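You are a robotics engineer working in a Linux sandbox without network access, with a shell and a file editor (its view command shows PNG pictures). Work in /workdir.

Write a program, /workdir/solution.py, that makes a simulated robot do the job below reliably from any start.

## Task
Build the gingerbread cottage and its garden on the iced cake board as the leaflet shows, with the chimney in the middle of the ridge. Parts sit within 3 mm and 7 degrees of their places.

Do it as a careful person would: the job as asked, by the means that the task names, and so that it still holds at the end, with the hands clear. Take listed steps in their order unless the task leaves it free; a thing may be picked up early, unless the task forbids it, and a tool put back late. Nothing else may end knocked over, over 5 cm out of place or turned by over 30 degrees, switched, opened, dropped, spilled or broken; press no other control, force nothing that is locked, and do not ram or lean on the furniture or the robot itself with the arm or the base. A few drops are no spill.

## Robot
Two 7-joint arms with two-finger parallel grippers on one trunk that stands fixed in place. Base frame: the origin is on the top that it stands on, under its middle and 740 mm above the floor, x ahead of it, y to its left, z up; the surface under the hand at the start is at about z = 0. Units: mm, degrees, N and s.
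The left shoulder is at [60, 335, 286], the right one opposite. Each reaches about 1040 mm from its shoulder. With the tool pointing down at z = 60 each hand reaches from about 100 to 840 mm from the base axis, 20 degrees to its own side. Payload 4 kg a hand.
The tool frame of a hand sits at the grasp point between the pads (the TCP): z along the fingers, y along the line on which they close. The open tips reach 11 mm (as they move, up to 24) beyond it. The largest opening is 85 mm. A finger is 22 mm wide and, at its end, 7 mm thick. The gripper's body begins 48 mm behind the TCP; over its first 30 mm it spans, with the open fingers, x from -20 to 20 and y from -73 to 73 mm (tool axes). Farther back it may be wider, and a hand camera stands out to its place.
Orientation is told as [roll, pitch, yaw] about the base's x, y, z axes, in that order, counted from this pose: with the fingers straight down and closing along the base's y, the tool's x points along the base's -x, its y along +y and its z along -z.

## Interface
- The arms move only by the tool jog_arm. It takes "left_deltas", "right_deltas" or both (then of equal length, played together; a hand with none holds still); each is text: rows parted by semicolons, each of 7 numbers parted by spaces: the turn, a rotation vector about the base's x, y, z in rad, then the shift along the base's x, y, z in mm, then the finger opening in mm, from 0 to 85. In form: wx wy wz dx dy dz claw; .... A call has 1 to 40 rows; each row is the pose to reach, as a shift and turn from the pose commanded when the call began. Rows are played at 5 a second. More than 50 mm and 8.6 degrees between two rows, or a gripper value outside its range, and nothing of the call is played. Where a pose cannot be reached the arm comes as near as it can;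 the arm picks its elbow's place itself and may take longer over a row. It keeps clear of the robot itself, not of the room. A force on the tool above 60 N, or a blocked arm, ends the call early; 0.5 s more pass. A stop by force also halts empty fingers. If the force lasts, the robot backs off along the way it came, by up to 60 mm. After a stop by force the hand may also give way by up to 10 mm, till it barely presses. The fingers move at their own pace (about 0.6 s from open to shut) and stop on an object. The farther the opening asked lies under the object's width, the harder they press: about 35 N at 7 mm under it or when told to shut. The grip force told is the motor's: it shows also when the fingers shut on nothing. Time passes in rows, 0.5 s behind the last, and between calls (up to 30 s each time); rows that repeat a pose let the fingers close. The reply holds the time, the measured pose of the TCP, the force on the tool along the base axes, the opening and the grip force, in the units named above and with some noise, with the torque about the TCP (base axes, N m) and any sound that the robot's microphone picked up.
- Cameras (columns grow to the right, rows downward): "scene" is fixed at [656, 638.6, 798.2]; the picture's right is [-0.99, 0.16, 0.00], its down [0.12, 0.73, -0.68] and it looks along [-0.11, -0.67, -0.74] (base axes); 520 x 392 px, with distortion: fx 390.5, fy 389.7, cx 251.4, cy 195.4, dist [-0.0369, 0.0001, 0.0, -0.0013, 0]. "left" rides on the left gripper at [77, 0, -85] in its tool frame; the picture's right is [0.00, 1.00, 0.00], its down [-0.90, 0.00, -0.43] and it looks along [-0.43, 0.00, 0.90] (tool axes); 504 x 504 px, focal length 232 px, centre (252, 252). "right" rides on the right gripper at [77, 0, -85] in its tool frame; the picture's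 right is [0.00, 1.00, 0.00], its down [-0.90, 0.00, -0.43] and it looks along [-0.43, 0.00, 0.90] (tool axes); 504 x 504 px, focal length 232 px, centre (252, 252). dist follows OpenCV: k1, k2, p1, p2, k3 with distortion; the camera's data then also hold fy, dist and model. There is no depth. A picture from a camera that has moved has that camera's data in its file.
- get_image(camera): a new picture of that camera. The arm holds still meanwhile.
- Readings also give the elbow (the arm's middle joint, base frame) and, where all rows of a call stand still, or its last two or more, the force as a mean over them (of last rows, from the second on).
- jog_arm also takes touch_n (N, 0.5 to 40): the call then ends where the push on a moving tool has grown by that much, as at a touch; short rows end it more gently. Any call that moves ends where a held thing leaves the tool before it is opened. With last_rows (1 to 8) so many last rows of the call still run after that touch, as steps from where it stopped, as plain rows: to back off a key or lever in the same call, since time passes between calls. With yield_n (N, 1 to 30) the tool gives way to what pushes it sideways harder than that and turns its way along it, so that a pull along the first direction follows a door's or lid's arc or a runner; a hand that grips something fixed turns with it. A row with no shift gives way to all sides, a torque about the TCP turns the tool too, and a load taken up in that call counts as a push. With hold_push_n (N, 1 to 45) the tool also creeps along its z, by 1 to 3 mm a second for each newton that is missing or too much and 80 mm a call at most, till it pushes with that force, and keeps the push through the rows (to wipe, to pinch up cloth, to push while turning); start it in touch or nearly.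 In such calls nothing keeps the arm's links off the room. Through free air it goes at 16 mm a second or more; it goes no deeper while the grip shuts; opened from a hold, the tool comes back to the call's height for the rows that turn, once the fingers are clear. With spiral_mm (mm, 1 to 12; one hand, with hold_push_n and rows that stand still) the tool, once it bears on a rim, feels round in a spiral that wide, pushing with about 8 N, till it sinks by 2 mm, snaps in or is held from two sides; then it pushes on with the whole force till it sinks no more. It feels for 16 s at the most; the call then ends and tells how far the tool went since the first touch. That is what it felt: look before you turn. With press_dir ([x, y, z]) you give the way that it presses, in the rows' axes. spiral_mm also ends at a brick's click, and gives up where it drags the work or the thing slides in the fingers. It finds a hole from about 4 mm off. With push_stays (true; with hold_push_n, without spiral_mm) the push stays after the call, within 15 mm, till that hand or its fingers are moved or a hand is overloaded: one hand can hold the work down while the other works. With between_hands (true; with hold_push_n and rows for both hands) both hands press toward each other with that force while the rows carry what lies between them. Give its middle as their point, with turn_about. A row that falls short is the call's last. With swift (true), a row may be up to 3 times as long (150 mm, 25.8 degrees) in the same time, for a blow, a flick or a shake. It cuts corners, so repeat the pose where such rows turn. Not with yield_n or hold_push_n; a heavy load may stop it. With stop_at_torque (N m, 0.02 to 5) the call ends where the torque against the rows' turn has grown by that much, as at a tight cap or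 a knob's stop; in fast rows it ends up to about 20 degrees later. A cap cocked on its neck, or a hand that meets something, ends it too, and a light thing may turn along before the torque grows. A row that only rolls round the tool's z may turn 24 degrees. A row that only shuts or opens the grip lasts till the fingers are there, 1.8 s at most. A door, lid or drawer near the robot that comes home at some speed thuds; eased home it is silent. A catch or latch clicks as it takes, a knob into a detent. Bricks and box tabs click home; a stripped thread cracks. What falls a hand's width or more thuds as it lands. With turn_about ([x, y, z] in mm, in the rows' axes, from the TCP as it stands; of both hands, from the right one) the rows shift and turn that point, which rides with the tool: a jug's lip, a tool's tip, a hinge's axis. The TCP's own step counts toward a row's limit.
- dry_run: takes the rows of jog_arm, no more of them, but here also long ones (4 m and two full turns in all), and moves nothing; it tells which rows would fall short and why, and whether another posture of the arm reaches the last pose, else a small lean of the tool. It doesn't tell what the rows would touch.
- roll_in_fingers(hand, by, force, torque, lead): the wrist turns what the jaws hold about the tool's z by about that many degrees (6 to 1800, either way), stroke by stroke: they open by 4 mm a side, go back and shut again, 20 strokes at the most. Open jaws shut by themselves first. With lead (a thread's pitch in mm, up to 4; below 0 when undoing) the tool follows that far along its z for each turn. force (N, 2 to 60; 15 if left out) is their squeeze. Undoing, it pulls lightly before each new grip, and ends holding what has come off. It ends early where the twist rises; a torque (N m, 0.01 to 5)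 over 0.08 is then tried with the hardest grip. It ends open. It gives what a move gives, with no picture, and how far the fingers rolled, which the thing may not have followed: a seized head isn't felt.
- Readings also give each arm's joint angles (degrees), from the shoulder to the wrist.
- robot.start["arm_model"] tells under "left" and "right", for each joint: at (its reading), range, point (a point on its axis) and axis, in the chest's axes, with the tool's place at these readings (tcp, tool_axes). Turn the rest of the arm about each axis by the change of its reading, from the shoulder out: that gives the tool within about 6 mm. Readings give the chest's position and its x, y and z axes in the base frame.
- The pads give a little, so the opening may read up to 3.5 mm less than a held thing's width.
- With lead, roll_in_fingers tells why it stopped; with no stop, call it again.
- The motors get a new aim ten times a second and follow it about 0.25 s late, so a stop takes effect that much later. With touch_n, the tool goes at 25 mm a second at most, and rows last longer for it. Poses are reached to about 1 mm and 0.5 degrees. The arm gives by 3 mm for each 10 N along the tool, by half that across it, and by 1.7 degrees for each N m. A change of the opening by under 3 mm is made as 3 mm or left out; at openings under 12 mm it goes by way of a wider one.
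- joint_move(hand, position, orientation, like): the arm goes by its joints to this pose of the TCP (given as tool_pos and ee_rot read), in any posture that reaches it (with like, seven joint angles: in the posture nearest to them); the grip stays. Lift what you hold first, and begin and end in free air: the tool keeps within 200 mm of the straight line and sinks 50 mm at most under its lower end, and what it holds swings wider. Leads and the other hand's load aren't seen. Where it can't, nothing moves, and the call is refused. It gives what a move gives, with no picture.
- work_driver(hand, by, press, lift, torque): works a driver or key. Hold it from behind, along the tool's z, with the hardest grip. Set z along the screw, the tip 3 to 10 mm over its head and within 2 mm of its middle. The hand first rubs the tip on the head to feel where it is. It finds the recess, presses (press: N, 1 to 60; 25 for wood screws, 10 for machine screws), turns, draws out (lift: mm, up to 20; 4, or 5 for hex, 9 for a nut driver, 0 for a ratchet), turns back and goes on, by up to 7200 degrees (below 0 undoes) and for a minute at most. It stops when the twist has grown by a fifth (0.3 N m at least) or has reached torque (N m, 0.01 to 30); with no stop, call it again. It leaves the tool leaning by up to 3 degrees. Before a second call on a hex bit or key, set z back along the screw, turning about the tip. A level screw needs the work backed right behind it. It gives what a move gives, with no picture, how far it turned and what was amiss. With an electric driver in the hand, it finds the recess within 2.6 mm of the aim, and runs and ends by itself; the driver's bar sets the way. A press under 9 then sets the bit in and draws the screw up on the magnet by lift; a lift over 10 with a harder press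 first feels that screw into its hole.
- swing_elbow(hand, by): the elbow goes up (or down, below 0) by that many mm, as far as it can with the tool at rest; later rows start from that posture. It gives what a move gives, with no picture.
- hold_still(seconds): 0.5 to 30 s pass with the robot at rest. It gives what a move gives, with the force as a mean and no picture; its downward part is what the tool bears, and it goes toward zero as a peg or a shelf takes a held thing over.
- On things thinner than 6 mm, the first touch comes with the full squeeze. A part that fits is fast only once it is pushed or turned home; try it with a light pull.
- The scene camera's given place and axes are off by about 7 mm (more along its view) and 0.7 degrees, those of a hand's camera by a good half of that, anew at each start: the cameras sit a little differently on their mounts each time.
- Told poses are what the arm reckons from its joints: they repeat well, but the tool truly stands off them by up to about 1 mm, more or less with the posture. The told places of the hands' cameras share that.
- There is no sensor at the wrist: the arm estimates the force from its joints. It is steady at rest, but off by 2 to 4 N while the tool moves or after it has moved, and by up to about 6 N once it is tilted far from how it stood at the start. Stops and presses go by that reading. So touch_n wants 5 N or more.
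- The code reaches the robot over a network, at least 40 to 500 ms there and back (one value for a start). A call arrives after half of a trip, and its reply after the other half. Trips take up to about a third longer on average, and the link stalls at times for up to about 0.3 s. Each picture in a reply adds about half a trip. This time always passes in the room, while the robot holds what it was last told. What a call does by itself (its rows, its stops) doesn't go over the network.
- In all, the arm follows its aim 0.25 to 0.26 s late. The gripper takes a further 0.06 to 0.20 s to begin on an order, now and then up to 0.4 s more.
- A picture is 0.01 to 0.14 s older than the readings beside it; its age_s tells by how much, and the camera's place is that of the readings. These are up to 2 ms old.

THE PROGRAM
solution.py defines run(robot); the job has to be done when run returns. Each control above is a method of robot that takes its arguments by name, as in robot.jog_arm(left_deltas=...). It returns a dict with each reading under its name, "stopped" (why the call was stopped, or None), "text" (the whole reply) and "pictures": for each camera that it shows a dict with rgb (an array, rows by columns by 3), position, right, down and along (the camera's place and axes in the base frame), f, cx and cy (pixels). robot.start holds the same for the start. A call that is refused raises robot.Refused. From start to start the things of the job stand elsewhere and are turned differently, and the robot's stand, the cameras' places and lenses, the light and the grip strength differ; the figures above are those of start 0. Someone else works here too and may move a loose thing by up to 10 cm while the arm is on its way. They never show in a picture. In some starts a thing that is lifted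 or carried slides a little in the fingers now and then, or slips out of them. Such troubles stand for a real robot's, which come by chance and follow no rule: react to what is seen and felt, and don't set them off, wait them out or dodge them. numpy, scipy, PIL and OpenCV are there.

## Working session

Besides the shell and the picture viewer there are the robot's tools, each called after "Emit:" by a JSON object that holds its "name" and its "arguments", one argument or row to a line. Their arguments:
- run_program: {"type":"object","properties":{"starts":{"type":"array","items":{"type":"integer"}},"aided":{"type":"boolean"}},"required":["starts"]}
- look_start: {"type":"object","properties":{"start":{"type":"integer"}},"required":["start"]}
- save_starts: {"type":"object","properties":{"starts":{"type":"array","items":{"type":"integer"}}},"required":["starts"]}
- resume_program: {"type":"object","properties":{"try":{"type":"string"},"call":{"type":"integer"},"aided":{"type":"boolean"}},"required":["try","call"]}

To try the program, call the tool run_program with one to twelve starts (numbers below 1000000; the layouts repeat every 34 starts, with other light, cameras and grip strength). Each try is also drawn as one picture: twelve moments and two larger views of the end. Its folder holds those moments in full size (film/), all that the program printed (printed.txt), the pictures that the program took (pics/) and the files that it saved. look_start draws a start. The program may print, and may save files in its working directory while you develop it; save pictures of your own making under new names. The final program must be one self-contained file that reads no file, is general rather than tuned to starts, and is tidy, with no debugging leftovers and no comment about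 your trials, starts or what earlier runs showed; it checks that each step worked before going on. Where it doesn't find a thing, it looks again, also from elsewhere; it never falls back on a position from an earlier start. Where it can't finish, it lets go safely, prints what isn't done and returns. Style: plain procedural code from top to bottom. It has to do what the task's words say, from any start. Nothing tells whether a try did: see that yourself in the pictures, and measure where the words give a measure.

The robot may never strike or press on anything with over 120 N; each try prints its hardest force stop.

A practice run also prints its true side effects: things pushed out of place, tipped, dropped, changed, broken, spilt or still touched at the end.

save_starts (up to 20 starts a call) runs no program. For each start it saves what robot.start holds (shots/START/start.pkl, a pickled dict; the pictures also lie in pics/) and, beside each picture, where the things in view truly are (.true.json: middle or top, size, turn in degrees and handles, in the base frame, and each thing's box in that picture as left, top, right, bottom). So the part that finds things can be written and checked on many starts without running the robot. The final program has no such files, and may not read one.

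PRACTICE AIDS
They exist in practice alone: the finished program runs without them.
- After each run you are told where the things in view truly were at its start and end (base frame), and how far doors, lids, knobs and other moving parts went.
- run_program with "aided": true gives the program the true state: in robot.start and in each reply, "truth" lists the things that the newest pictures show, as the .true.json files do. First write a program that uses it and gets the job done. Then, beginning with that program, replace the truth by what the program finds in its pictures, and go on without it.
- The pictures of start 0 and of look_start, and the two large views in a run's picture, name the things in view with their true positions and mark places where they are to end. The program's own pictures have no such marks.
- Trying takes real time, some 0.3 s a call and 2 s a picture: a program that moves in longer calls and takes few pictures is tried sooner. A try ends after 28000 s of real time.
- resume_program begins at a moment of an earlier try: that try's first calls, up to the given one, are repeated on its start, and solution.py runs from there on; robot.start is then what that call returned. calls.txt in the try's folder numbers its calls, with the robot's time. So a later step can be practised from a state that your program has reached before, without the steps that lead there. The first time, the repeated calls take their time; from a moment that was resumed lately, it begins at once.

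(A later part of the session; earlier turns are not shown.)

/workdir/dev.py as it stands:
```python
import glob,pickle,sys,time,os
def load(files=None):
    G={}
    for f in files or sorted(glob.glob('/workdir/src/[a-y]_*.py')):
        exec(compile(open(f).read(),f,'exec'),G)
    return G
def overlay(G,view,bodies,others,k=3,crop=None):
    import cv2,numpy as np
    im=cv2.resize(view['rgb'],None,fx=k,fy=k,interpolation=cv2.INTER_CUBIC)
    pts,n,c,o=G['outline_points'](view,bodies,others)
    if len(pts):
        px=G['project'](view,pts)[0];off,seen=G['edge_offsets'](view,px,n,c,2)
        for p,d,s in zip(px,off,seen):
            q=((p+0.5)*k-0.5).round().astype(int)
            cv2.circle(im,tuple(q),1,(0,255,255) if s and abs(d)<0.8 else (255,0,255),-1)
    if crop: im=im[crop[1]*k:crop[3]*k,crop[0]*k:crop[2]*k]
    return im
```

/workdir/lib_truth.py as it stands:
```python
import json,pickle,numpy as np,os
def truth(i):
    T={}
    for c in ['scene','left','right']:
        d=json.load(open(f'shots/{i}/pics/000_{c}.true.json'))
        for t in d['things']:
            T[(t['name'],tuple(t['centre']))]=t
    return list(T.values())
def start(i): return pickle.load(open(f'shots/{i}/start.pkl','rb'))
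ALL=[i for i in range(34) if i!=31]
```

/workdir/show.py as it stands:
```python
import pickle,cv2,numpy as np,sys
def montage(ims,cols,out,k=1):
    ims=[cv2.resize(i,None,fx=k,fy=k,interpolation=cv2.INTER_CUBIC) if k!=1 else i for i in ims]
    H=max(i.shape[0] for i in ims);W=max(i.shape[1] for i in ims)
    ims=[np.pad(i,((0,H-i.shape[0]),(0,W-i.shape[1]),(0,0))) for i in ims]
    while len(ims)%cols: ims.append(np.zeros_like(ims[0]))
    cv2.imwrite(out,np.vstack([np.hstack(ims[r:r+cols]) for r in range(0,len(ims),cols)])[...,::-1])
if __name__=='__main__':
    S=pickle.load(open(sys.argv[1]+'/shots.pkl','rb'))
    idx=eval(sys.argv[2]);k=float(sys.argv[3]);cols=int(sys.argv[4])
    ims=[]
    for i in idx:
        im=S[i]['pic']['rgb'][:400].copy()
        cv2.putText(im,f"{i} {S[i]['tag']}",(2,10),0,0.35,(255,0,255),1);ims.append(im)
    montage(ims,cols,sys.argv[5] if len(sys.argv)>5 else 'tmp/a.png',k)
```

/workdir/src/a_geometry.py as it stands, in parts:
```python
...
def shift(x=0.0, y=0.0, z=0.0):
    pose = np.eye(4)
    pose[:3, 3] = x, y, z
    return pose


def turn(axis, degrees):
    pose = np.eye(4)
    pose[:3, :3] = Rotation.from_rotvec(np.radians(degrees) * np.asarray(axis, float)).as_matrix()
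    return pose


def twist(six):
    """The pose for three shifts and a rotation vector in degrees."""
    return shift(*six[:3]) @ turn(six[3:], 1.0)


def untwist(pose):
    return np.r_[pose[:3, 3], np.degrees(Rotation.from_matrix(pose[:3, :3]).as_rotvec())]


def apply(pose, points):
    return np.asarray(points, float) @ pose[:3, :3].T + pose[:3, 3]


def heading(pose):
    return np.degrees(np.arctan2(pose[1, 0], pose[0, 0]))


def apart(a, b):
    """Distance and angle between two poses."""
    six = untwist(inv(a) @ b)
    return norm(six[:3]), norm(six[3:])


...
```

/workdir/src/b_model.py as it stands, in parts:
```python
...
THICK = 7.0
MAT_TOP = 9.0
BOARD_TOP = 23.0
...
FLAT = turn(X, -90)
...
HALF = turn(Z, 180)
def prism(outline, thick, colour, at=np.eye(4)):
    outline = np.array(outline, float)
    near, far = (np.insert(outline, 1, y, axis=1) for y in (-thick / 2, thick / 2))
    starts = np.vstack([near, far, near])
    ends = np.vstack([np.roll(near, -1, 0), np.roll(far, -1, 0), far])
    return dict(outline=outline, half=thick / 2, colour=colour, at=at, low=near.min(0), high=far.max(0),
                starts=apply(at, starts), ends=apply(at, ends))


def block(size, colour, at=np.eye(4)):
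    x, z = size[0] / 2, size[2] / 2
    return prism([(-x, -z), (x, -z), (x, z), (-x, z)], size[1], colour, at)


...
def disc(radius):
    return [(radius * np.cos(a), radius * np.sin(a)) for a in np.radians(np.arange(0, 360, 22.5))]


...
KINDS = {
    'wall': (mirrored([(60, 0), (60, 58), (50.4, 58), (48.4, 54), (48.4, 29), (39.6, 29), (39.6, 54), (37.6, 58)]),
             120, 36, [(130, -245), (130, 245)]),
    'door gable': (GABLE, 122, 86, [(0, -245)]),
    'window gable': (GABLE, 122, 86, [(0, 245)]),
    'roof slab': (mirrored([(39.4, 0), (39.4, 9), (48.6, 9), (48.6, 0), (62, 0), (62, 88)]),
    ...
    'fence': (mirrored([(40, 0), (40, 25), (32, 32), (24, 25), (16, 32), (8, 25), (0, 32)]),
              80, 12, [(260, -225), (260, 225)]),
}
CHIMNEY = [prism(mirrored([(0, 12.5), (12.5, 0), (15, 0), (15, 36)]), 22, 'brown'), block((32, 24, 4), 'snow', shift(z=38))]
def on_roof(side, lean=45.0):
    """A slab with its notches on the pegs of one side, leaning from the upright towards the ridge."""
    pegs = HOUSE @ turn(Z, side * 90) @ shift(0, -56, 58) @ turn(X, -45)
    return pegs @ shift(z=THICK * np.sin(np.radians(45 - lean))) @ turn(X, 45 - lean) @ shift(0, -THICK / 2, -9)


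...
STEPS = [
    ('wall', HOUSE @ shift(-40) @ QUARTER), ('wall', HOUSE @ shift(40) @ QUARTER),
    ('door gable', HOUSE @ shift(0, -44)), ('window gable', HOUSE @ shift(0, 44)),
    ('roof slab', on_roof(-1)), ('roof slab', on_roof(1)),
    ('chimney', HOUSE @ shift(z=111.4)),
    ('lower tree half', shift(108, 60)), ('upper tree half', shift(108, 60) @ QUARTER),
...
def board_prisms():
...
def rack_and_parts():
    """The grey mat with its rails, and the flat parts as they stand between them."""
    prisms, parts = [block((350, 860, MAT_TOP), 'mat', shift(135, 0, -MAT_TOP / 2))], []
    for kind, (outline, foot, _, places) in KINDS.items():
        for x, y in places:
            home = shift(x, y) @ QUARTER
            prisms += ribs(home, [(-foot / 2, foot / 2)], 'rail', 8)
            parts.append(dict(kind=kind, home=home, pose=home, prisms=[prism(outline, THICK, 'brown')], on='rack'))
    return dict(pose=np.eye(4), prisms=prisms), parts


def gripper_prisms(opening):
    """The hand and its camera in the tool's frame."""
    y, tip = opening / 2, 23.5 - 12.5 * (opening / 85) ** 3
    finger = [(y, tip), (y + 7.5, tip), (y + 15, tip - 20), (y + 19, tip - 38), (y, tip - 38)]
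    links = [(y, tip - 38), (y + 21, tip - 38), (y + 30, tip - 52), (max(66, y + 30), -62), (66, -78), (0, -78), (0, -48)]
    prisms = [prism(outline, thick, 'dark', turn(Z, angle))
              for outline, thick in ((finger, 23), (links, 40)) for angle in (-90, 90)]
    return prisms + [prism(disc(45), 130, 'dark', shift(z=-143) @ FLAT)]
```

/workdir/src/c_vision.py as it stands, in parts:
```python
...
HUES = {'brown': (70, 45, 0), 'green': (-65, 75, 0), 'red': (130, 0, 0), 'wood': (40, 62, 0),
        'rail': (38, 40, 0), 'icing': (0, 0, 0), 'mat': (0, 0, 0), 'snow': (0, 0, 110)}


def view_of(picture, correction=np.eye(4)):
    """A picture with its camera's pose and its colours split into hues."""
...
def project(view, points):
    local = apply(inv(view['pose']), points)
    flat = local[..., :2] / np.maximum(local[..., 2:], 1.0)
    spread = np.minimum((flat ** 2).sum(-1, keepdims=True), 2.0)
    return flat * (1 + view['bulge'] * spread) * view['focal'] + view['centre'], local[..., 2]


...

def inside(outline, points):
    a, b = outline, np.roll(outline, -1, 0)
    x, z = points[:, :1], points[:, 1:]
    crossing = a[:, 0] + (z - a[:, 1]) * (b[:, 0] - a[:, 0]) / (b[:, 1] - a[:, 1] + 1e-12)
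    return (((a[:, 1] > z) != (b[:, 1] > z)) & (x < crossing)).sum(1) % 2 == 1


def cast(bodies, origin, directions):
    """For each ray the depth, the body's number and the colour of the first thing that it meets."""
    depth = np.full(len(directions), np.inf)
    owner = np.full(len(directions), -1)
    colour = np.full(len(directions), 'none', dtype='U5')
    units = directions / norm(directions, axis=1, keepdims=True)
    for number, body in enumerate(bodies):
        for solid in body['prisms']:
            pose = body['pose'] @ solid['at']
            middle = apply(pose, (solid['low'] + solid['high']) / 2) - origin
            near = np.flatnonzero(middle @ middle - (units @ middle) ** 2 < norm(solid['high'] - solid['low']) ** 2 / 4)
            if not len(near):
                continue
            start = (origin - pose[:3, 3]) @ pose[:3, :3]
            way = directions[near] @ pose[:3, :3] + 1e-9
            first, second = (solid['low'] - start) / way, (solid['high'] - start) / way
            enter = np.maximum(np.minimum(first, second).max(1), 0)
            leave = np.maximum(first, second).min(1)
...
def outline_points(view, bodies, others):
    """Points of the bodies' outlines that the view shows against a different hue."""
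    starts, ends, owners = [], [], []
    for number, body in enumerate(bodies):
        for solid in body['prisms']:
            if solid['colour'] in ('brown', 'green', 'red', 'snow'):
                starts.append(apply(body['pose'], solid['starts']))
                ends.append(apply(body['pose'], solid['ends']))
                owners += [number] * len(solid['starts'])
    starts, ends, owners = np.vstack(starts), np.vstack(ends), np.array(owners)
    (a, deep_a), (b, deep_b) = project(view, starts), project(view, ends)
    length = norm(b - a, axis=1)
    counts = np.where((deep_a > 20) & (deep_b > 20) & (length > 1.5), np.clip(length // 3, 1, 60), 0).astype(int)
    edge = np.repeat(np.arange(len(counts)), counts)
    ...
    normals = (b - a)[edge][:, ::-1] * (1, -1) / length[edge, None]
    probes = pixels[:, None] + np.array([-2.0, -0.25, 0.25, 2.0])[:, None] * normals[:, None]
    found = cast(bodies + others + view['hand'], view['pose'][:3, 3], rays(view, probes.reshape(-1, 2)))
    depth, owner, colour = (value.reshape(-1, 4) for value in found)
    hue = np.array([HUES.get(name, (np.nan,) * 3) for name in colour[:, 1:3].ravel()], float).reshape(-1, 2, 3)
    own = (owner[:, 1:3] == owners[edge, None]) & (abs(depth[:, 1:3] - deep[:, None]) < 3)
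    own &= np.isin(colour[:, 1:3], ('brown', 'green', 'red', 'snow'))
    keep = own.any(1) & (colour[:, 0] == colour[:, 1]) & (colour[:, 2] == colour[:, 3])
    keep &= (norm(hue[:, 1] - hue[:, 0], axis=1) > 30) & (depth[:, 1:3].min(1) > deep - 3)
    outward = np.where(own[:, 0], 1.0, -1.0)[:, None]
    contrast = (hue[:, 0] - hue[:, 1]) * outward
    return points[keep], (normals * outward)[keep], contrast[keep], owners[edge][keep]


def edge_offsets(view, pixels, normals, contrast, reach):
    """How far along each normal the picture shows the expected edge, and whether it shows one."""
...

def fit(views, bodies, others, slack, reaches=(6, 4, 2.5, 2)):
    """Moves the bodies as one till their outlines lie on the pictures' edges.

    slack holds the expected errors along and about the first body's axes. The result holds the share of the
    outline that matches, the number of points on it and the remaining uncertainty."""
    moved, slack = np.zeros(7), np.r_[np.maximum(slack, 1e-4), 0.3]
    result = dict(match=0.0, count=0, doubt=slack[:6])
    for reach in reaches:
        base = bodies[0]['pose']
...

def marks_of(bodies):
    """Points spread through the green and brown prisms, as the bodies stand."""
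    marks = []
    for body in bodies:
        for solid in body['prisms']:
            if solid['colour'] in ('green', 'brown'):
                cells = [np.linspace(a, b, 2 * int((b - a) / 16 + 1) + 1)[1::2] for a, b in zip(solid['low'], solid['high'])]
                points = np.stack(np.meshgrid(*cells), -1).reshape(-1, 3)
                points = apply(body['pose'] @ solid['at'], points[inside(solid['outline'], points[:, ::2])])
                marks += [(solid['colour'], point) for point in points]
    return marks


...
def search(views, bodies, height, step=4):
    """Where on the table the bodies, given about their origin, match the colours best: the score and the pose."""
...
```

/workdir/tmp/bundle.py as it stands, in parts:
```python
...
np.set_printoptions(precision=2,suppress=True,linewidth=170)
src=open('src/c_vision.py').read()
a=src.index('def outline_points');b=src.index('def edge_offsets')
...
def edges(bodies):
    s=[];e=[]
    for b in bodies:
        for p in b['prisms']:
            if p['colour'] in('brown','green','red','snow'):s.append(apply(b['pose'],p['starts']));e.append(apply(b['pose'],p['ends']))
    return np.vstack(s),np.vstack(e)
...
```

```bash
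cd /workdir && python3 - <<'E'
s=open('src/b_model.py').read()
s=s.replace("""    return dict(outline=outline, half=thick / 2, colour=colour, at=at, low=near.min(0), high=far.max(0),
                starts=apply(at, starts), ends=apply(at, ends))
""","""    dots = np.vstack([np.linspace(a, b, int(min(norm(b - a) / 6, 25)) + 1, False) for a, b in zip(starts, ends)])
    return dict(outline=outline, half=thick / 2, colour=colour, at=at, low=near.min(0), high=far.max(0),
                starts=apply(at, starts), ends=apply(at, ends), dots=apply(at, dots))
""")
s=s.replace("""    prisms, parts = [block((350, 860, MAT_TOP), 'mat', shift(135, 0, -MAT_TOP / 2))], []
""","""    prisms = [block((350, 860, MAT_TOP), 'mat', shift(135, 0, -MAT_TOP / 2)),
              block((900, 1500, 30), 'wood', shift(-105, 0, -MAT_TOP - 15)),
              prism([(-65, -9), (-220, 265), (-300, 265), (-300, -9)], 470, 'paper', shift(y=-25))]
    parts = []
""").replace('"""The grey mat with its rails, and the flat parts as they stand between them."""','"""The grey mat with its rails, the table and the leaflet, and the flat parts as they stand between the rails."""')
s=s.replace("80, 12, [(260, -225)","80, 14, [(260, -225)")
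s=s.replace("""    return prisms + [prism(disc(45), 130, 'dark', shift(z=-143) @ FLAT)]
""","""    return prisms + [prism(disc(45), 130, 'dark', shift(z=-143) @ FLAT), block((60, 60, 40), 'lens', shift(75, 0, -95))]


def dots_of(bodies):
    return np.vstack([apply(body['pose'], solid['dots']) for body in bodies for solid in body['prisms']])


def move(bodies, change):
    for body in bodies:
        body['pose'] = change @ body['pose']


def inside(outline, points):
    a, b = outline, np.roll(outline, -1, 0)
    x, z = points[:, :1], points[:, 1:]
    crossing = a[:, 0] + (z - a[:, 1]) * (b[:, 0] - a[:, 0]) / (b[:, 1] - a[:, 1] + 1e-12)
    return (((a[:, 1] > z) != (b[:, 1] > z)) & (x < crossing)).sum(1) % 2 == 1


def distance(bodies, points, least):
    \"\"\"How near the points come to the bodies, if nearer than least.\"\"\"
    for body in bodies:
        for solid in body['prisms']:
            pose = body['pose'] @ solid['at']
            local = (points - pose[:3, 3]) @ pose[:3, :3]
            local = local[((local > solid['low'] - least) & (local < solid['high'] + least)).all(1)]
            if len(local):
                side = np.roll(solid['outline'], -1, 0) - solid['outline']
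                offset = local[:, None, ::2] - solid['outline']
                share = np.clip((offset * side).sum(2) / (side ** 2).sum(1), 0, 1)
                flat = norm(offset - share[..., None] * side, axis=2).min(1) * ~inside(solid['outline'], local[:, ::2])
                least = min(least, np.hypot(flat, np.maximum(abs(local[:, 1]) - solid['half'], 0)).min())
    return least


def clearance(movers, poses, obstacles, enough):
    \"\"\"How near bodies that are given in the tool's frame come to the obstacles at these poses of the tool.\"\"\"
    own, foreign = dots_of(movers), dots_of(obstacles)
    for pose in poses:
        enough = distance(obstacles, apply(pose, own), enough)
        enough = distance(movers, apply(inv(pose), foreign[norm(foreign - pose[:3, 3], axis=1) < 220]), enough)
        if enough == 0:
            break
    return enough
""")
open('src/b_model.py','w').write(s)
s=open('src/c_vision.py').read()
a=s.index('def inside(');b=s.index('def cast(')
s=s[:a]+s[b:]
s=s.replace("""        for solid in body['prisms']:
            pose = body['pose'] @ solid['at']
            middle""","""        for solid in (solid for solid in body['prisms'] if solid['colour'] != 'lens'):
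            pose = body['pose'] @ solid['at']
            middle""")
s=s.replace("""    keep &= (norm(hue[:, 1] - hue[:, 0], axis=1) > 30) & (depth[:, 1:3].min(1) > deep - 3)""","""    keep &= (norm(hue[:, 1] - hue[:, 0], axis=1) > 34) & (depth[:, 1:3].min(1) > deep - 3)""")
s=s.replace("('brown', 'green', 'red', 'snow')","OUTLINED")
s=s.replace("""'snow': (0, 0, 110)}
""","""'snow': (0, 0, 110)}
OUTLINED = ('brown', 'green', 'red', 'snow', 'rail')
""")
a=s.index('def fit(');b=s.index('def marks_of(')
s=s[:a]+'''def fit(views, bodies, others, slack, reaches=(4, 2.5, 2)):
    """Finds the change of pose that lays the bodies' outlines on the pictures' edges.

    slack holds the expected errors along and about the first body's axes. The result also holds the share of
    the outline that matches, the number of points on it and the remaining uncertainty."""
    first, bodies = bodies[0]['pose'], [dict(body) for body in bodies]
    moved, slack = np.zeros(7), np.r_[np.maximum(slack, 1e-4), 0.3]
    for reach in reaches:
        base = bodies[0]['pose']
        rows, misses, count = [], [], 0
        for view in views:
            points, normals, contrast = outline_points(view, bodies, others)
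            if not len(points):
                continue
            pixels = project(view, points)[0]
            offsets, seen = edge_offsets(view, pixels, normals, contrast, reach)
            local = apply(inv(base), points)
            slopes = [((project(view, apply(base @ twist(step), local))[0] - pixels) * normals).sum(1) / 0.01
                      for step in 0.01 * np.eye(6)]
            rows.append(np.c_[np.transpose(slopes), np.ones(len(points))][seen])
            misses.append(offsets[seen])
            count += len(points)
        if sum(map(len, misses)) < 8:
            return dict(change=np.eye(4), moved=np.zeros(6), match=0.0, count=count, doubt=slack[:6])
        rows, misses, step = np.vstack(rows), np.concatenate(misses), np.zeros(7)
        moved[6] = 0.0
        for width in np.geomspace(reach, max(reach / 5, 0.4), 6):
            weights = 1 / (1 + ((misses - rows @ step) / width) ** 2) ** 2
            information = (rows.T * weights) @ rows + np.diag(slack ** -2.0)
            step = np.linalg.solve(information, (rows.T * weights) @ misses - moved / slack ** 2)
        moved += step
        move(bodies, base @ twist(step[:6]) @ inv(base))
    return dict(change=bodies[0]['pose'] @ inv(first), moved=moved[:6], count=count,
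                match=(abs(misses - rows @ step) < 0.9).sum() / count, doubt=np.sqrt(np.diag(inv(information)))[:6])


'''+s[b:]
s=s.replace("contrast[keep], owners[edge][keep]","contrast[keep]")
open('src/c_vision.py','w').write(s)
s=open('dev.py').read().replace('pts,n,c,o=','pts,n,c=');open('dev.py','w').write(s)
E
cat > src/d_motion.py <<'E'


# ---------------------------------------------------------------- moving

HANDS = {'left': 1, 'right': -1}
DOWN = np.diag([-1.0, 1.0, -1.0, 1.0])
UPPER_ARM, FOREARM, WRIST = 421.0, 314.0, 309.5


def tool_pose(reply, hand):
    pose = shift(*reply[hand + '_tool_pos'])
    pose[:3, :3] = Rotation.from_euler('xyz', reply[hand + '_ee_rot'], degrees=True).as_matrix()
    return pose @ DOWN


def roll_of(tool, elbow):
    """The wrist's roll: the angle from the camera's side of the tool to the elbow's. It cannot pass through 0."""
    local = apply(inv(tool), elbow)
    return np.degrees(np.arctan2(local[..., 1], local[..., 0])) % 360


def posture(job, hand, tool):
    """The room that the joints have left at this pose of the tool, in degrees, and the wrist's roll."""
    wrist = tool[:3, 3] - WRIST * tool[:3, 2]
    span = norm(wrist - job['shoulder'][hand])
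    ahead = (wrist - job['shoulder'][hand]) / span
    along = (span ** 2 + UPPER_ARM ** 2 - FOREARM ** 2) / (2 * span)
    if along >= UPPER_ARM:
        return -90.0, 180.0
    outward = np.cross(Z, ahead) / norm(np.cross(Z, ahead))
    swivel = np.arange(-30, 61, 10.0)
    bulge = np.outer(np.cos(np.radians(swivel)), np.cross(ahead, outward))
    bulge += np.outer(np.sin(np.radians(swivel)), HANDS[hand] * outward)
    elbows = job['shoulder'][hand] + along * ahead + np.sqrt(UPPER_ARM ** 2 - along ** 2) * bulge
    bend = np.degrees(np.arccos((span ** 2 - UPPER_ARM ** 2 - FOREARM ** 2) / (2 * UPPER_ARM * FOREARM)))
    pitch = np.degrees(np.arccos(np.clip((wrist - elbows) @ tool[:3, 2] / FOREARM, -1, 1)))
    roll = roll_of(tool, elbows)
    room = np.minimum(np.minimum(117 - pitch, pitch - 8), (172 - abs(roll - 180)) / 2) - 0.15 * abs(swivel - 10)
    return min(room.max(), bend - 12, 145 - bend), roll[room.argmax()]


def line(a, b, spin=0.0, pace=35.0):
    """Poses from a to b that start and end softly and turn about the vertical by about spin."""
    x, y, z, w = Rotation.from_matrix(b[:3, :3] @ a[:3, :3].T).as_quat()
    spin += (2 * np.degrees(np.arctan2(z, w)) - spin + 180) % 360 - 180
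    rest = untwist(turn(Z, -spin) @ b @ inv(a))[3:]
    rows = int(max(norm(b[:3, 3] - a[:3, 3]) / pace, (abs(spin) + norm(rest)) / 6.5)) + 2
    poses = []
    for share in np.arange(1, rows + 1) / rows:
        share -= 0.28 * np.sin(2 * np.pi * share) / (2 * np.pi)
        pose = turn(Z, spin * share) @ turn(rest, share) @ a
        pose[:3, 3] = a[:3, 3] + share * (b[:3, 3] - a[:3, 3])
        poses.append(pose)
    return poses


def play(job, hand, poses, opening=None, **options):
    """Sends the hand through the poses and tells whether it got to the end of them."""
    arm = job[hand]
    arm['opening'] = opening or arm['opening']
    for first in range(0, len(poses), 40):
        rows = [np.r_[np.radians(untwist(pose @ inv(arm['aim']))[3:]), pose[:3, 3] - arm['aim'][:3, 3], arm['opening']]
                for pose in poses[first:first + 40]]
        text = '; '.join(' '.join('%.5f' % value for value in row) for row in rows)
        job['reply'] = job['robot'].jog_arm(**{hand + '_deltas': text}, **options)
        arm['aim'], tool = poses[first:first + 40][-1], tool_pose(job['reply'], hand)
        if job['reply']['stopped'] or max(apart(tool, arm['aim'])) > 3:
            arm['aim'] = tool
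            return False
    return True


def glide(job, hand, target, pace=20.0, **options):
    return play(job, hand, line(job[hand]['aim'], target, pace=pace) + [target], **options)


def set_fingers(job, hand, opening):
    play(job, hand, [job[hand]['aim']] * 2, opening)


def carried(job, hand):
    """The hand and what it holds, in the tool's frame."""
    bodies = [dict(pose=np.eye(4), prisms=gripper_prisms(job[hand]['opening']))]
    return bodies + [dict(pose=part['held'], prisms=part['prisms']) for part in job['parts'] if part['on'] == hand]


def scenery(job, *without):
    """All that stands still, but for the given bodies."""
    bodies = [job['rack'], job['board']] + [part for part in job['parts'] if part['on'] in ('rack', 'board', 'table')]
    return [body for body in bodies if not any(body is other for other in without)]


def route(job, hand, start, roll, target, movers, obstacles):
    """The lowest way up, across and down that keeps well clear of everything."""
    spin = posture(job, hand, target)[1] - roll
    for level in max(start[2, 3], target[2, 3]) + np.arange(0, 250, 15):
        a, b = shift(z=level - start[2, 3]) @ start, shift(z=level - target[2, 3]) @ target
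        across = line(a, b, spin)
        if clearance(movers, [a] + across, obstacles, 22) > 20:
            break
    return line(start, a) + across + line(b, target)


def travel(job, hand, target):
    """Takes the hand to the target over the top of things, once the other hand is out of its way."""
    other = 'right' if hand == 'left' else 'left'
    if not job[other]['parked']:
        park(job, other)
    start = job[hand]['aim']
    roll = roll_of(start, job['reply'][hand + '_elbow'])
    job[hand]['parked'] = False
    return play(job, hand, route(job, hand, start, roll, target, carried(job, hand), scenery(job)) + [target])


def rest_pose(hand):
    return shift(430, 500 * HANDS[hand], 280) @ turn(Z, 90 * HANDS[hand]) @ DOWN


def reset_posture(job, hand):
    """Goes to the hand's resting place by the joints, so that the elbow ends up and a little outward."""
    rest = rest_pose(hand)
    job['reply'] = job['robot'].joint_move(hand=hand, position=rest[:3, 3].tolist(), orientation=[0, 0, 90 * HANDS[hand]],
                                           like=[-35, 25, -30, 90, 15, 75, 100])
    job[hand].update(aim=tool_pose(job['reply'], hand) if job['reply']['stopped'] else rest, parked=True)


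def park(job, hand):
    start = job[hand]['aim']
    roll = roll_of(start, job['reply'][hand + '_elbow'])
    play(job, hand, route(job, hand, start, roll, rest_pose(hand), carried(job, hand), scenery(job)))
    reset_posture(job, hand)
E
cat > src/e_find.py <<'E'


# ---------------------------------------------------------------- finding things

def look(job, camera):
    """A new view. What a hand holds is brought up to date with it."""
    picture = job['robot'].get_image(camera=camera)['pictures'][camera]
    view = view_of(picture, job[camera]['correction'] if camera in HANDS else np.eye(4))
    for hand in HANDS:
        tool = view['told'] @ inv(job[hand]['mount']) if hand == camera else tool_pose(job['reply'], hand)
        job[hand]['tool'] = tool
        view['hand'].append(dict(pose=tool, prisms=gripper_prisms(job['reply'][hand + '_finger_gap'] + 1)))
        for part in job['parts']:
            if part['on'] == hand:
                part['pose'] = tool @ part['held']
    return view


def all_but(job, bodies):
    held = [part for part in job['parts'] if part['on'] in HANDS and not any(part is body for body in bodies)]
    return scenery(job, *bodies) + held


def group(job, name):
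    """The board or the rack with the parts that stand on it."""
    return [job[name]] + [part for part in job['parts'] if part['on'] == name]


def seek(job, name, views):
    """Looks for the board or the rack all over the table and tells whether it is there."""
    bodies = [dict(body, pose=inv(job[name]['pose']) @ body['pose']) for body in group(job, name)]
    score, pose = search(views, bodies, BOARD_TOP if name == 'board' else MAT_TOP)
    if score > 0.14:
        move(group(job, name), pose @ inv(job[name]['pose']))
    return score > 0.14


def align(job, name, view, slack=(3, 3, 0.8, 0.25, 0.25, 1), reaches=(5, 3, 2, 2)):
    """Fits the board or the rack to a hand's view and tells whether the picture agrees."""
    bodies = group(job, name)
    found = fit([view], bodies, all_but(job, bodies), slack, reaches)
    if found['match'] > 0.5 and found['count'] > 80:
        move(bodies, found['change'])
        return True
    return False


def level(job, name):
    """Takes out the small tilt and lift that fits leave in the board or the rack."""
    pose = job[name]['pose']
    flat = shift(pose[0, 3], pose[1, 3], BOARD_TOP if name == 'board' else MAT_TOP) @ turn(Z, heading(pose))
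    move(group(job, name), flat @ inv(pose))


def locate(job, name, view, slack=(3, 3, 0.8, 0.25, 0.25, 1)):
    """Like align, but looks for the board or the rack anew if it is no longer where it was."""
    level(job, name)
    if align(job, name, view, slack):
        return True
    wide = np.maximum(slack, (8, 8, 0, 0, 0, 2))
    return seek(job, name, [view, look(job, 'scene')]) and align(job, name, view, wide, (10, 7, 5, 3, 2, 2))


def calibrate(job, hand):
    """Finds how the camera sits on the hand, from views of the board with the hand turned different ways."""
    side = HANDS[hand]
    for _ in range(4):
        sightings = []
        for x, y, yaw in ((30, 80, 70), (-50, 70, 140), (0, 0, 205), (-20, 20, 270)):
            middle = job['board']['pose'][:2, 3]
            travel(job, hand, shift(middle[0] + x, middle[1] + side * y, 150) @ turn(Z, side * yaw) @ DOWN)
            view = look(job, hand)
            if locate(job, 'board', view, (6, 6, 4, 1, 1, 2)) and align(job, 'board', view, (6, 6, 4, 1, 1, 2), (2, 2)):
                sightings.append((view['told'], inv(view['pose']) @ job['board']['pose']))
        level(job, 'board')
        board = job['board']['pose']

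        def misses(values):
            truly = board @ shift(*values[6:8]) @ turn(Z, values[8])
            errors = [untwist(inv(truly) @ told @ twist(values[:6]) @ seen) * (1, 1, 1, 1.5, 1.5, 3) for told, seen in sightings]
            return np.r_[np.ravel(errors), values[:6] * (0.08, 0.08, 0.08, 0.6, 0.6, 0.6)]

        best = least_squares(misses, np.zeros(9))
        if len(sightings) == 4 and abs(best.fun).max() < 1.5:
            job[hand]['correction'] = twist(best.x[:6])
            move(group(job, 'board'), board @ shift(*best.x[6:8]) @ turn(Z, best.x[8]) @ inv(board))
            return
    raise RuntimeError('the board could not be seen steadily')
E
cat > src/f_plan.py <<'E'


# ---------------------------------------------------------------- choosing a hand and a grip

def grips_of(part):
    """The ways to hold a part: the tool's pose in the part's frame, the width between the pads and a cost."""
    if part['kind'] == 'chimney':
        ways = [(yaw, tilt, 27.0, 32 if yaw % 180 else 24)
                for yaw in (0, 90, 180, 270) for tilt in (0, 20, -20, 35, -35, 45, -45, 55, -55, 70, -70, 90, -90)]
    else:
        ways = [(yaw, tilt, KINDS[part['kind']][2] + 9 + abs(tilt) / 9, THICK)
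                for yaw in (0, 180) for tilt in (0, 12, -12, 24, -24, 36, -36)]
    return [(shift(z=height) @ turn(Z, yaw) @ turn(Y, tilt) @ shift(z=14.5) @ DOWN, width, abs(tilt) / 4 + width / 4)
            for yaw, tilt, height, width in ways]


def goals_of(kind, place):
    """The poses on the board at which a part may be let go, each with a cost."""
    if kind == 'roof slab':
        return [(on_roof(np.sign(place[0, 3]), lean), (33 - lean) / 1.5) for lean in (33, 25, 17)]
    return [(place, 0.0), (place @ HALF, 0.0)]


def hover_height(kind):
    """How far above its place a part hangs clear of what will guide it."""
    return {'door gable': 66, 'window gable': 66, 'upper tree half': 74, 'roof slab': 22, 'chimney': 18}.get(kind, 16)


def make_plan(job, parts, base, goals, hover):
    """The best way to bring one of the parts to one of the goals, which are given in the frame of the body base."""
    options = []
    for part in parts:
        for grip, width, grip_cost in grips_of(part):
            for goal, goal_cost in goals:
                take, leave = part['pose'] @ grip, base['pose'] @ goal @ grip
                if max(take[2, 2], leave[2, 2]) > -0.4:
                    continue
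                for hand in HANDS:
                    ends = [take, shift(z=70) @ take, leave, shift(z=hover + 50) @ leave]
                    room = min(posture(job, hand, tool)[0] for tool in ends)
                    rival = rest_pose('right' if hand == 'left' else 'left')[:2, 3]
                    apartness = min(norm(tool[:2, 3] - WRIST * share * tool[:2, 2] - rival) for tool in ends for share in (0, 1))
                    if room > 2 and apartness > 210:
                        cost = grip_cost + goal_cost + 60 / room + (3 if job[hand]['parked'] else 0)
                        cost += max(-HANDS[hand] * take[1, 3], 0) / 25
                        options.append(dict(cost=cost, hand=hand, part=part, grip=grip, width=width, base=base, goal=goal,
                                            hover=hover))
    best = None
    for option in sorted(options, key=lambda option: option['cost']):
        if best and option['cost'] > best['cost']:
            break
        hand = [dict(pose=np.eye(4), prisms=gripper_prisms(option['width'] + 9))]
        ends = [option['part']['pose'] @ option['grip'], base['pose'] @ option['goal'] @ option['grip']]
        gap = clearance(hand, [shift(z=z) @ tool for tool in ends for z in (0, 25, 50)], scenery(job, option['part']), 12)
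        option['cost'] += 60 / max(gap, 0.01) - 5
        if gap > 2 and (not best or option['cost'] < best['cost']):
            best = option
    return best
E
cat > tmp/t_plan.py <<'E'
import sys,time;sys.path.insert(0,'.')
from dev import *
globals().update(load())
from lib_truth import *
def truejob(i):
    s=start(i);T=truth(i);g=lambda n:[t for t in T if n in t['name']][0]
    b=g('cake');a=np.array(g('door')['centre'][:2]);w=np.array(g('window')['centre'][:2]);v=w-a
    B=shift(*b['centre'][:2],23)@turn(Z,b['yaw']);R=shift(*(a+w)/2,9)@turn(Z,np.degrees(np.arctan2(v[1],v[0]))-90)
    rack,parts=rack_and_parts();move([rack]+parts,R)
    c=g('chim')
    return dict(rack=rack,parts=parts,board=dict(pose=B,prisms=board_prisms()),shoulder={h:np.array([60,335*k,286.]) for h,k in HANDS.items()},left=dict(parked=True),right=dict(parked=True)),c
if __name__=='__main__':
  for i in eval(sys.argv[1]):
    job,c=truejob(i);out=[];t=time.time()
    P=shift(*c['centre'])@turn(Z,c['yaw'])@(turn(Y,90) if c['tilt']>45 else np.eye(4))@shift(z=-20)
    job['parts'].append(dict(kind='chimney',pose=P,prisms=CHIMNEY,on='table'))
    for kind,place in STEPS:
        cand=[p for p in job['parts'] if p['kind']==kind and p['on']!='board']
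        pl=make_plan(job,cand,job['board'],goals_of(kind,place),hover_height(kind))
        if pl is None: out.append('NONE');p=cand[0]
        else:
            p=pl['part'];tl=np.degrees(np.arccos(-pl['grip'][2,2]));ln=np.degrees(np.arccos(pl['goal'][2,2]))
            out.append(f"{pl['hand'][0]}{tl:.0f}"+(f"/{ln:.0f}" if ln>1 else '')+f":{pl['cost']:.0f}")
            for h in HANDS:job[h]['parked']=h!=pl['hand']
        p['on']='board';p['pose']=job['board']['pose']@place
    print(i,c['tilt'],' '.join(out),round(time.time()-t))
E
python3 tmp/t_plan.py ALL
```

```text
0 0 l0:6 r0:6 r0:4 l0:8 r0/33:7 l0/25:13 l0:8 l0:4 l12:19 r24:13 r0:5 r0:3 l36:39 l0:8 r0:11 3
1 0 l0:6 r0:6 r0:5 l0:7 l12/33:9 r0/25:13 r0:14 l0:6 l0:19 r0:6 r0:4 r0:3 r36:29 r0:9 l12:17 3
2 0 l0:6 r0:6 r0:5 l0:7 l0/33:3 r0/25:13 l0:11 l0:4 l0:18 r0:7 r0:3 r0:3 r36:21 r0:8 l0:11 3
3 0 l0:6 r0:7 r0:7 l0:8 l0/33:4 r0/25:14 l0:11 l0:4 l0:18 r0:7 r0:3 r0:3 r36:21 r0:8 l0:11 4
4 0 r0:6 l0:6 l0:7 l0:5 l0/33:4 r0/25:13 l0:11 l0:4 l0:18 r0:6 r0:4 l0:9 r36:24 r0:9 l0:11 3
5 0 r0:6 l0:6 r0:8 l0:9 l0/33:4 r0/17:19 l0:11 l0:4 l0:18 r0:7 r0:6 r0:3 NONE l0:11 r0:11 3
6 0 r0:6 l0:6 r0:7 l0:8 l0/33:4 r0/25:13 l0:11 l0:3 l0:18 r0:6 r0:4 r0:5 r36:21 r0:8 l0:11 3
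7 88 r0:6 l0:6 r0:7 l0:8 l0/33:4 r0/25:13 NONE l0:6 l0:18 r0:6 r0:4 r0:4 r36:21 r0:8 l0:11 3
8 88 l0:6 l0:9 l0:6 l0:3 l0/33:3 l0/25:14 NONE l0:3 l12:19 l0:14 r0:9 r0:9 r36:25 r0:10 l0:14 3
9 88 l0:6 r0:6 r0:5 l0:7 l0/33:4 r0/25:13 l55:43 l0:4 l0:18 r0:7 r0:3 r0:3 r36:21 r0:8 l0:11 3
10 0 r0:6 l0:6 r0:7 l0:8 l0/33:4 r0/25:13 l0:11 l0:3 l0:18 r0:6 r0:4 r0:4 r36:21 r0:8 l0:11 3
11 0 l0:6 r0:6 r0:4 l0:7 l0/33:3 r0/25:13 l0:18 l0:3 l0:18 r0:6 r0:3 r0:4 r36:21 r0:8 l0:11 4
12 0 r0:6 l0:6 r0:7 l0:8 l0/33:4 r0/25:13 l0:12 l0:3 l0:18 r0:6 r0:4 r0:4 r36:21 r0:8 l0:11 4
13 88 r0:7 l0:7 r0:9 l0:9 l0/33:4 r0/25:14 NONE l0:7 l0:18 r0:7 r0:3 r0:3 r36:21 r0:8 l0:11 4
14 0 r0:6 l0:6 r0:7 l0:8 l0/33:4 r0/25:13 l0:11 l0:3 l0:18 r0:6 r0:4 r0:5 r36:21 r0:8 l0:11 3
15 88 l0:6 r0:6 r12:7 l0:8 l0/33:4 l0/25:19 NONE l0:4 l0:18 r12:10 r24:9 r0:3 NONE l0:11 r0:12 3
16 88 l0:6 r0:6 r0:5 l0:7 l12/33:7 r0/25:13 l55:43 l0:3 l0:18 r0:6 r0:4 r0:3 r36:24 r0:8 l0:15 3
17 88 r0:6 l0:6 r0:7 l0:8 l0/33:4 r0/25:13 NONE l0:7 l0:18 r0:6 r0:4 r12:7 r36:21 r0:8 l0:11 3
18 0 l0:6 r0:6 r0:4 l0:7 l24/33:12 r0/25:13 l0:11 l0:4 l12:20 r0:6 r0:4 r0:4 r36:22 r0:8 l12:17 3
19 0 l0:6 r0:6 r0:5 l0:7 l0/33:4 r0/25:13 l0:11 l0:4 l0:18 r0:7 r0:3 r0:3 r36:21 r0:8 l0:11 4
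20 88 r0:6 l0:6 r0:7 l0:8 l0/33:4 r0/25:13 NONE l0:6 l0:18 r0:6 r0:4 r0:4 r36:21 r0:8 l0:11 3
21 0 l0:6 r0:6 r0:5 l0:7 l0/33:3 r0/25:13 l0:11 l0:4 l0:17 r0:7 r0:3 r0:3 r36:21 r0:8 l0:11 3
22 0 r0:6 l0:6 r0:8 l0:8 l0/33:4 r0/17:18 l0:11 l0:3 l0:18 r0:7 r0:4 r0:3 NONE r0:9 l0:11 3
23 0 l0:6 r0:6 r0:4 l0:8 l0/33:4 r0/25:13 l0:11 l0:3 l0:18 r0:6 r0:4 r0:4 r36:21 r0:8 l0:11 3
24 88 l0:6 r0:6 r0:5 l0:7 l0/33:3 r0/25:13 l55:43 l0:4 l0:18 r0:6 r0:3 r0:3 r36:21 r0:8 l0:11 3
25 0 l0:6 r0:6 r0:5 l0:7 l0/33:4 r0/25:13 r0:8 l0:7 l0:18 r0:7 r0:3 r0:3 r36:21 r0:8 l0:11 4
26 0 l0:6 r0:6 r0:4 l0:7 l0/33:4 r0/25:13 l0:11 l0:3 l0:18 r0:6 r0:4 r0:4 r36:21 r0:8 l0:11 3
27 0 r0:6 l0:6 r0:7 l0:8 l0/33:4 r0/25:13 l0:11 l0:3 l0:18 r0:6 r0:4 r0:4 r36:21 r0:8 l0:11 4
28 88 r0:6 l0:6 r0:8 l12:10 l0/33:3 r0/17:18 l55:43 l0:4 l0:18 r0:6 r0:4 r0:3 NONE r0:9 l0:11 3
29 0 l0:6 l0:9 l0:6 l0:3 r0/33:10 l0/25:13 NONE l0:4 l12:21 r24:14 r0:5 r12:8 r36:21 r0:10 l0:12 3
30 90 l0:6 r0:6 r0:5 l0:7 l0/33:4 r0/25:13 NONE l0:7 l0:18 r0:7 r0:3 r0:3 r36:21 r0:8 l0:11 3
32 0 l0:6 r0:6 r0:5 l0:7 l0/33:3 r0/25:13 l0:11 l0:4 l0:17 r0:7 r0:3 r0:3 r36:21 r0:8 l0:11 3
33 0 r0:7 l0:7 r0:9 l0:10 l0/33:4 r0/25:14 l0:11 l0:4 l0:18 r0:7 r0:4 r0:3 r36:21 r0:8 l0:11 4
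```

```bash
cd /workdir && python3 - <<'E'
s=open('src/f_plan.py').read()
a=s.index('def grips_of');b=s.index('def goals_of')
s=s[:a]+'''def grips_of(part):
    """The ways to hold a part: the tool's pose in the part's frame, the width between the pads and a cost."""
    kind, ways = part['kind'], []
    if kind == 'chimney':
        ways += [(yaw, tilt, height, 32 if yaw % 180 else 24, (3 if yaw % 180 else 0) + (height - 27) / 2)
                 for yaw in (0, 90, 180, 270) for tilt in (0, 20, -20) for height in (27, 37)]
        ways += [(yaw, tilt, 31, 32 if yaw % 180 else 24, 0)
                 for yaw in (0, 90, 180, 270) for tilt in (35, -35, 45, -45, 55, -55, 70, -70, 90, -90)]
    else:
        ways += [(yaw, tilt, KINDS[kind][2] + 9 + abs(tilt) / 9, THICK, 0)
                 for yaw in (0, 180) for tilt in (0, 12, -12, 24, -24, 36, -36)]
    if kind == 'cat':
        ways += [(yaw, tilt, 44, 26, 0) for yaw in (90, 270) for tilt in (0, 15, -15)]
    return [(shift(z=height) @ turn(Z, yaw) @ turn(Y, tilt) @ shift(z=14.5 if abs(tilt) < 30 or width == THICK else 20) @ DOWN,
             width, cost + abs(tilt) / 4) for yaw, tilt, height, width, cost in ways]


'''+s[b:]
s=s.replace("option['width'] + 9","option['width'] + 7")
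s+='''

def plan_by_way_of_mat(job, part, goals, hover):
    """A plan that lays the part, as it lies now, on the mat where it can be taken better."""
    lying = inv(shift(part['pose'][0, 3], part['pose'][1, 3], dots_of([part])[:, 2].min())) @ part['pose']
    stops = []
    for x, y in ((40, 370), (120, 370), (40, -370), (120, -370)):
        for yaw in range(0, 360, 30):
            stop = shift(x, y) @ turn(Z, yaw) @ lying
            laid = dict(part, pose=job['rack']['pose'] @ stop)
            if distance([other for other in job['parts'] if other is not part], dots_of([laid]), 20) == 20:
                plan = make_plan(dict(job, parts=[laid if other is part else other for other in job['parts']]),
                                 [laid], job['board'], goals, hover)
                if plan:
                    stops.append((stop, 2 * plan['cost']))
    stops.sort(key=lambda stop: stop[1])
    return make_plan(job, [part], job['rack'], stops[:8], 16)
'''
open('src/f_plan.py','w').write(s)
s=open('tmp/t_plan.py').read()
s=s.replace("        if pl is None: out","""        if pl is None and kind=='chimney':
            pl=plan_by_way_of_mat(job,cand[0],goals_of(kind,place),18)
            if pl:
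                out.append(f"[{pl['hand'][0]}{np.degrees(np.arccos(-pl['grip'][2,2])):.0f} {pl['goal'][:2,3]}]");cand[0]['pose']=job['rack']['pose']@pl['goal']
                pl=make_plan(job,cand,job['board'],goals_of(kind,place),hover_height(kind))
        if pl is None: out""")
s=s.replace("+f\":{pl['cost']:.0f}\")","+(f'w{pl[\"width\"]}' if pl['width']>7 else '')+f\":{pl['cost']:.0f}\")").replace("' '.join(out)","' '.join(out[6:])")
open('tmp/t_plan.py','w').write(s)
E
python3 tmp/t_plan.py "[0,1,5,7,8,9,13,15,16,17,20,22,24,28,29,30]"
```

```text
0 0 l0w24:2 l0:3 l12:18 r24:11 r0:3 r0:1 r0w26:2 r0:6 l0:9 3
1 0 r0w32:9 l0:5 l0:17 r0:4 r0:2 r0:1 r0w26:2 r0:7 l12:15 3
5 0 l0w24:5 l0:2 l0:16 r0:6 r0:4 r0:1 r0w26:2 l0:9 r0:9 3
7 88 NONE l0:5 l0:16 r0:4 r0:2 r0:2 r0w26:1 r0:6 l0:9 7
8 88 NONE l0:2 l12:18 l0:12 r0:7 r0:7 r15w26:8 r0:8 l0:12 11
9 88 l45w24:23 l0:2 l0:16 r0:5 r0:2 r0:1 r0w26:1 r0:6 l0:9 3
13 88 NONE l0:5 l0:16 r0:5 r0:2 r0:1 r0w26:1 r0:6 l0:9 8
15 88 [l90 [120. 370.]] l35w24:18 l0:2 l0:16 r12:8 r24:8 r0:1 NONE l0:9 r0:10 9
16 88 l45w24:22 l0:1 l0:16 r0:4 r0:2 r0:2 r0w26:2 r0:7 l0:13 3
17 88 [l90 [ 120. -370.]] r45w24:20 l0:5 l0:16 r0:4 r0:2 r12:5 r0w26:1 r0:6 l0:9 10
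20 88 NONE l0:5 l0:16 r0:4 r0:2 r0:3 r0w26:1 r0:6 l0:9 8
22 0 l0w24:5 l0:2 l0:16 r0:5 r0:2 r0:1 r0w26:1 r0:7 l0:9 2
24 88 l35w24:21 l0:2 l0:16 r0:5 r0:2 r0:1 r0w26:1 r0:6 l0:9 3
28 88 l55w24:23 l0:2 l0:16 r0:5 r0:2 r0:1 r0w26:1 r0:7 l0:9 2
29 0 l0w24:19 l0:3 l12:19 r24:12 r0:3 r12:6 r15w26:8 r0:8 l0:10 3
30 90 NONE l0:5 l0:16 r0:5 r0:2 r0:1 r0w26:1 r0:6 l0:9 8
```

```bash
cd /workdir && python3 - <<'E'
s=open('src/f_plan.py').read()
a=s.index('def plan_by_way_of_mat')
s=s[:a]+'''def stops_for(job, part):
    """Free places in the rack's frame where a part can wait: between rails, or on the mat for the chimney."""
    if part['kind'] == 'chimney':
        lying = inv(shift(part['pose'][0, 3], part['pose'][1, 3], dots_of([part])[:, 2].min())) @ part['pose']
        stops = [shift(x, y) @ turn(Z, yaw) @ lying for x in (40, 120) for y in (370, -370) for yaw in range(0, 360, 30)]
    else:
        stops = [other['home'] @ flip for other in job['parts'] for flip in (np.eye(4), HALF)
                 if other['kind'] != 'chimney' and KINDS[other['kind']][1] >= 120]
    others = [body for body in scenery(job, part) if body is not job['rack']]
    return [stop for stop in stops if distance(others, apply(job['rack']['pose'] @ stop @ inv(part['pose']), dots_of([part])), 15) == 15]


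def plan_by_way_of_rack(job, part, goals, hover):
    """A plan that sets the part down where it can be taken again for one of the goals."""
    stops = []
    for stop in stops_for(job, part):
        waiting = dict(part, pose=job['rack']['pose'] @ stop)
        later = dict(job, parts=[waiting if other is part else other for other in job['parts']])
        plan = make_plan(later, [waiting], job['board'], goals, hover)
        if plan:
            stops.append((stop, plan['cost']))
    return make_plan(job, [part], job['rack'], stops, 18)
'''
open('src/f_plan.py','w').write(s)
s=open('tmp/t_plan.py').read().replace("pl is None and kind=='chimney'","pl is None").replace('by_way_of_mat','by_way_of_rack').replace("goals_of(kind,place),18)","goals_of(kind,place),hover_height(kind))")
open('tmp/t_plan.py','w').write(s)
E
python3 tmp/t_plan.py "[7,8,13,15,17,20,30]"; python3 - <<'E'
import sys;sys.path.insert(0,'/workdir/tmp');sys.path.insert(0,'/workdir')
from t_plan import *
for i in (7,8,13,20,30):
    job,c=truejob(i)
    P=shift(*c['centre'])@turn(Z,c['yaw'])@turn(Y,90)@shift(z=-20)
    part=dict(kind='chimney',pose=P,prisms=CHIMNEY,on='table')
    for g,w,_ in grips_of(part):
        t=P@g
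        if t[2,2]<-0.9:print(i,w,t[:3,3].round(),round(t[2,2],2),np.round(posture(job,'left',t)),np.round(posture(job,'left',shift(z=70)@t)),round(clearance([dict(pose=np.eye(4),prisms=gripper_prisms(w+7))],[t],scenery(job),12),1))
E
```

```text
7 88 [l90 [120. 370.]] l35w24:21 l0:2 l0:16 r0:4 r0:2 r0:2 r0w26:1 r0:6 l0:9 8
8 88 NONE l0:2 l12:18 l0:12 r0:7 r0:7 r15w26:8 r0:8 l0:12 12
13 88 [l90 [120. 370.]] l35w24:22 l0:2 l0:16 r0:5 r0:2 r0:1 r0w26:1 r0:6 l0:9 9
15 88 [l90 [120. 370.]] l35w24:18 l0:2 l0:16 r12:8 r24:8 r0:1 [r0 [ 130. -245.]] l0w26:10 l0:6 r0:10 14
17 88 [l90 [  40. -370.]] r55w24:20 l0:5 l0:16 r0:4 r0:2 r12:5 r0w26:1 r0:6 l0:9 12
20 88 [l90 [120. 370.]] l35w24:21 l0:2 l0:16 r0:4 r0:2 r0:3 r0w26:1 r0:6 l0:9 10
30 90 [l90 [120. 370.]] l35w24:21 l0:2 l0:16 r0:5 r0:2 r0:1 r0w26:1 r0:6 l0:9 9
7 24 [718.  95.  35.] -0.94 [-90. 180.] [-90. 180.] 9.3
7 24 [712.  91.  36.] -1.0 [24. 71.] [19. 64.] 8.8
7 24 [718.  95.  35.] -0.94 [-90. 180.] [-90. 180.] 9.3
7 24 [712.  91.  36.] -1.0 [ 24. 244.] [ 19. 244.] 8.8
8 24 [485. 350.  35.] -0.94 [ 21. 203.] [ 24. 193.] 0.0
8 24 [490. 345.  36.] -1.0 [ 36. 193.] [ 39. 187.] 0.0
8 24 [485. 350.  35.] -0.94 [ 21. 228.] [ 24. 243.] 0.0
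8 24 [490. 345.  36.] -1.0 [ 29. 276.] [ 29. 283.] 0.0
13 24 [640. 334.  35.] -0.94 [ 33. 182.] [ 39. 178.] 0.3
13 24 [645. 329.  36.] -1.0 [ 49. 169.] [ 53. 147.] 4.1
13 24 [640. 334.  35.] -0.94 [ 34. 259.] [ 36. 267.] 0.3
13 24 [645. 329.  36.] -1.0 [ 22. 296.] [ 21. 298.] 4.1
20 24 [695. 415.  35.] -0.94 [ 39. 154.] [ 45. 152.] 0.3
20 24 [699. 410.  36.] -1.0 [ 45. 133.] [ 42. 133.] 4.1
20 24 [695. 415.  35.] -0.94 [ 40. 260.] [ 37. 266.] 0.3
20 24 [699. 410.  36.] -1.0 [ 25. 290.] [ 24. 292.] 4.1
30 24 [726. 155.  34.] -0.94 [-90. 180.] [-90. 180.] 12
30 24 [719. 155.  35.] -1.0 [ 8. 32.] [ 7. 30.] 12
30 24 [726. 155.  34.] -0.94 [-90. 180.] [-90. 180.] 12
30 24 [719. 155.  35.] -1.0 [ 31. 201.] [ 26. 200.] 12
```

```bash
cd /workdir && cat > tmp/t_leaf.py <<'E'
import sys;sys.path.insert(0,'/workdir/tmp');sys.path.insert(0,'/workdir')
from t_plan import *
from show import montage
ims=[]
for i in (8,9,29,24,13,17):
    job,c=truejob(i);v=view_of(start(i)['pictures']['scene']);k=2
    im=cv2.resize(v['rgb'],None,fx=k,fy=k,interpolation=cv2.INTER_CUBIC)
    for p in job['rack']['prisms'][:3]:
        a=project(v,apply(job['rack']['pose'],p['starts']))[0];b=project(v,apply(job['rack']['pose'],p['ends']))[0]
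        for x,y in zip(a,b):cv2.line(im,tuple((x*k).astype(int)),tuple((y*k).astype(int)),(255,0,255),1)
    ims.append(cv2.resize(im,None,fx=.64,fy=.64,interpolation=cv2.INTER_AREA))
montage(ims,3,'tmp/a.png')
E
python3 tmp/t_leaf.py
```

```text
(no output)
```

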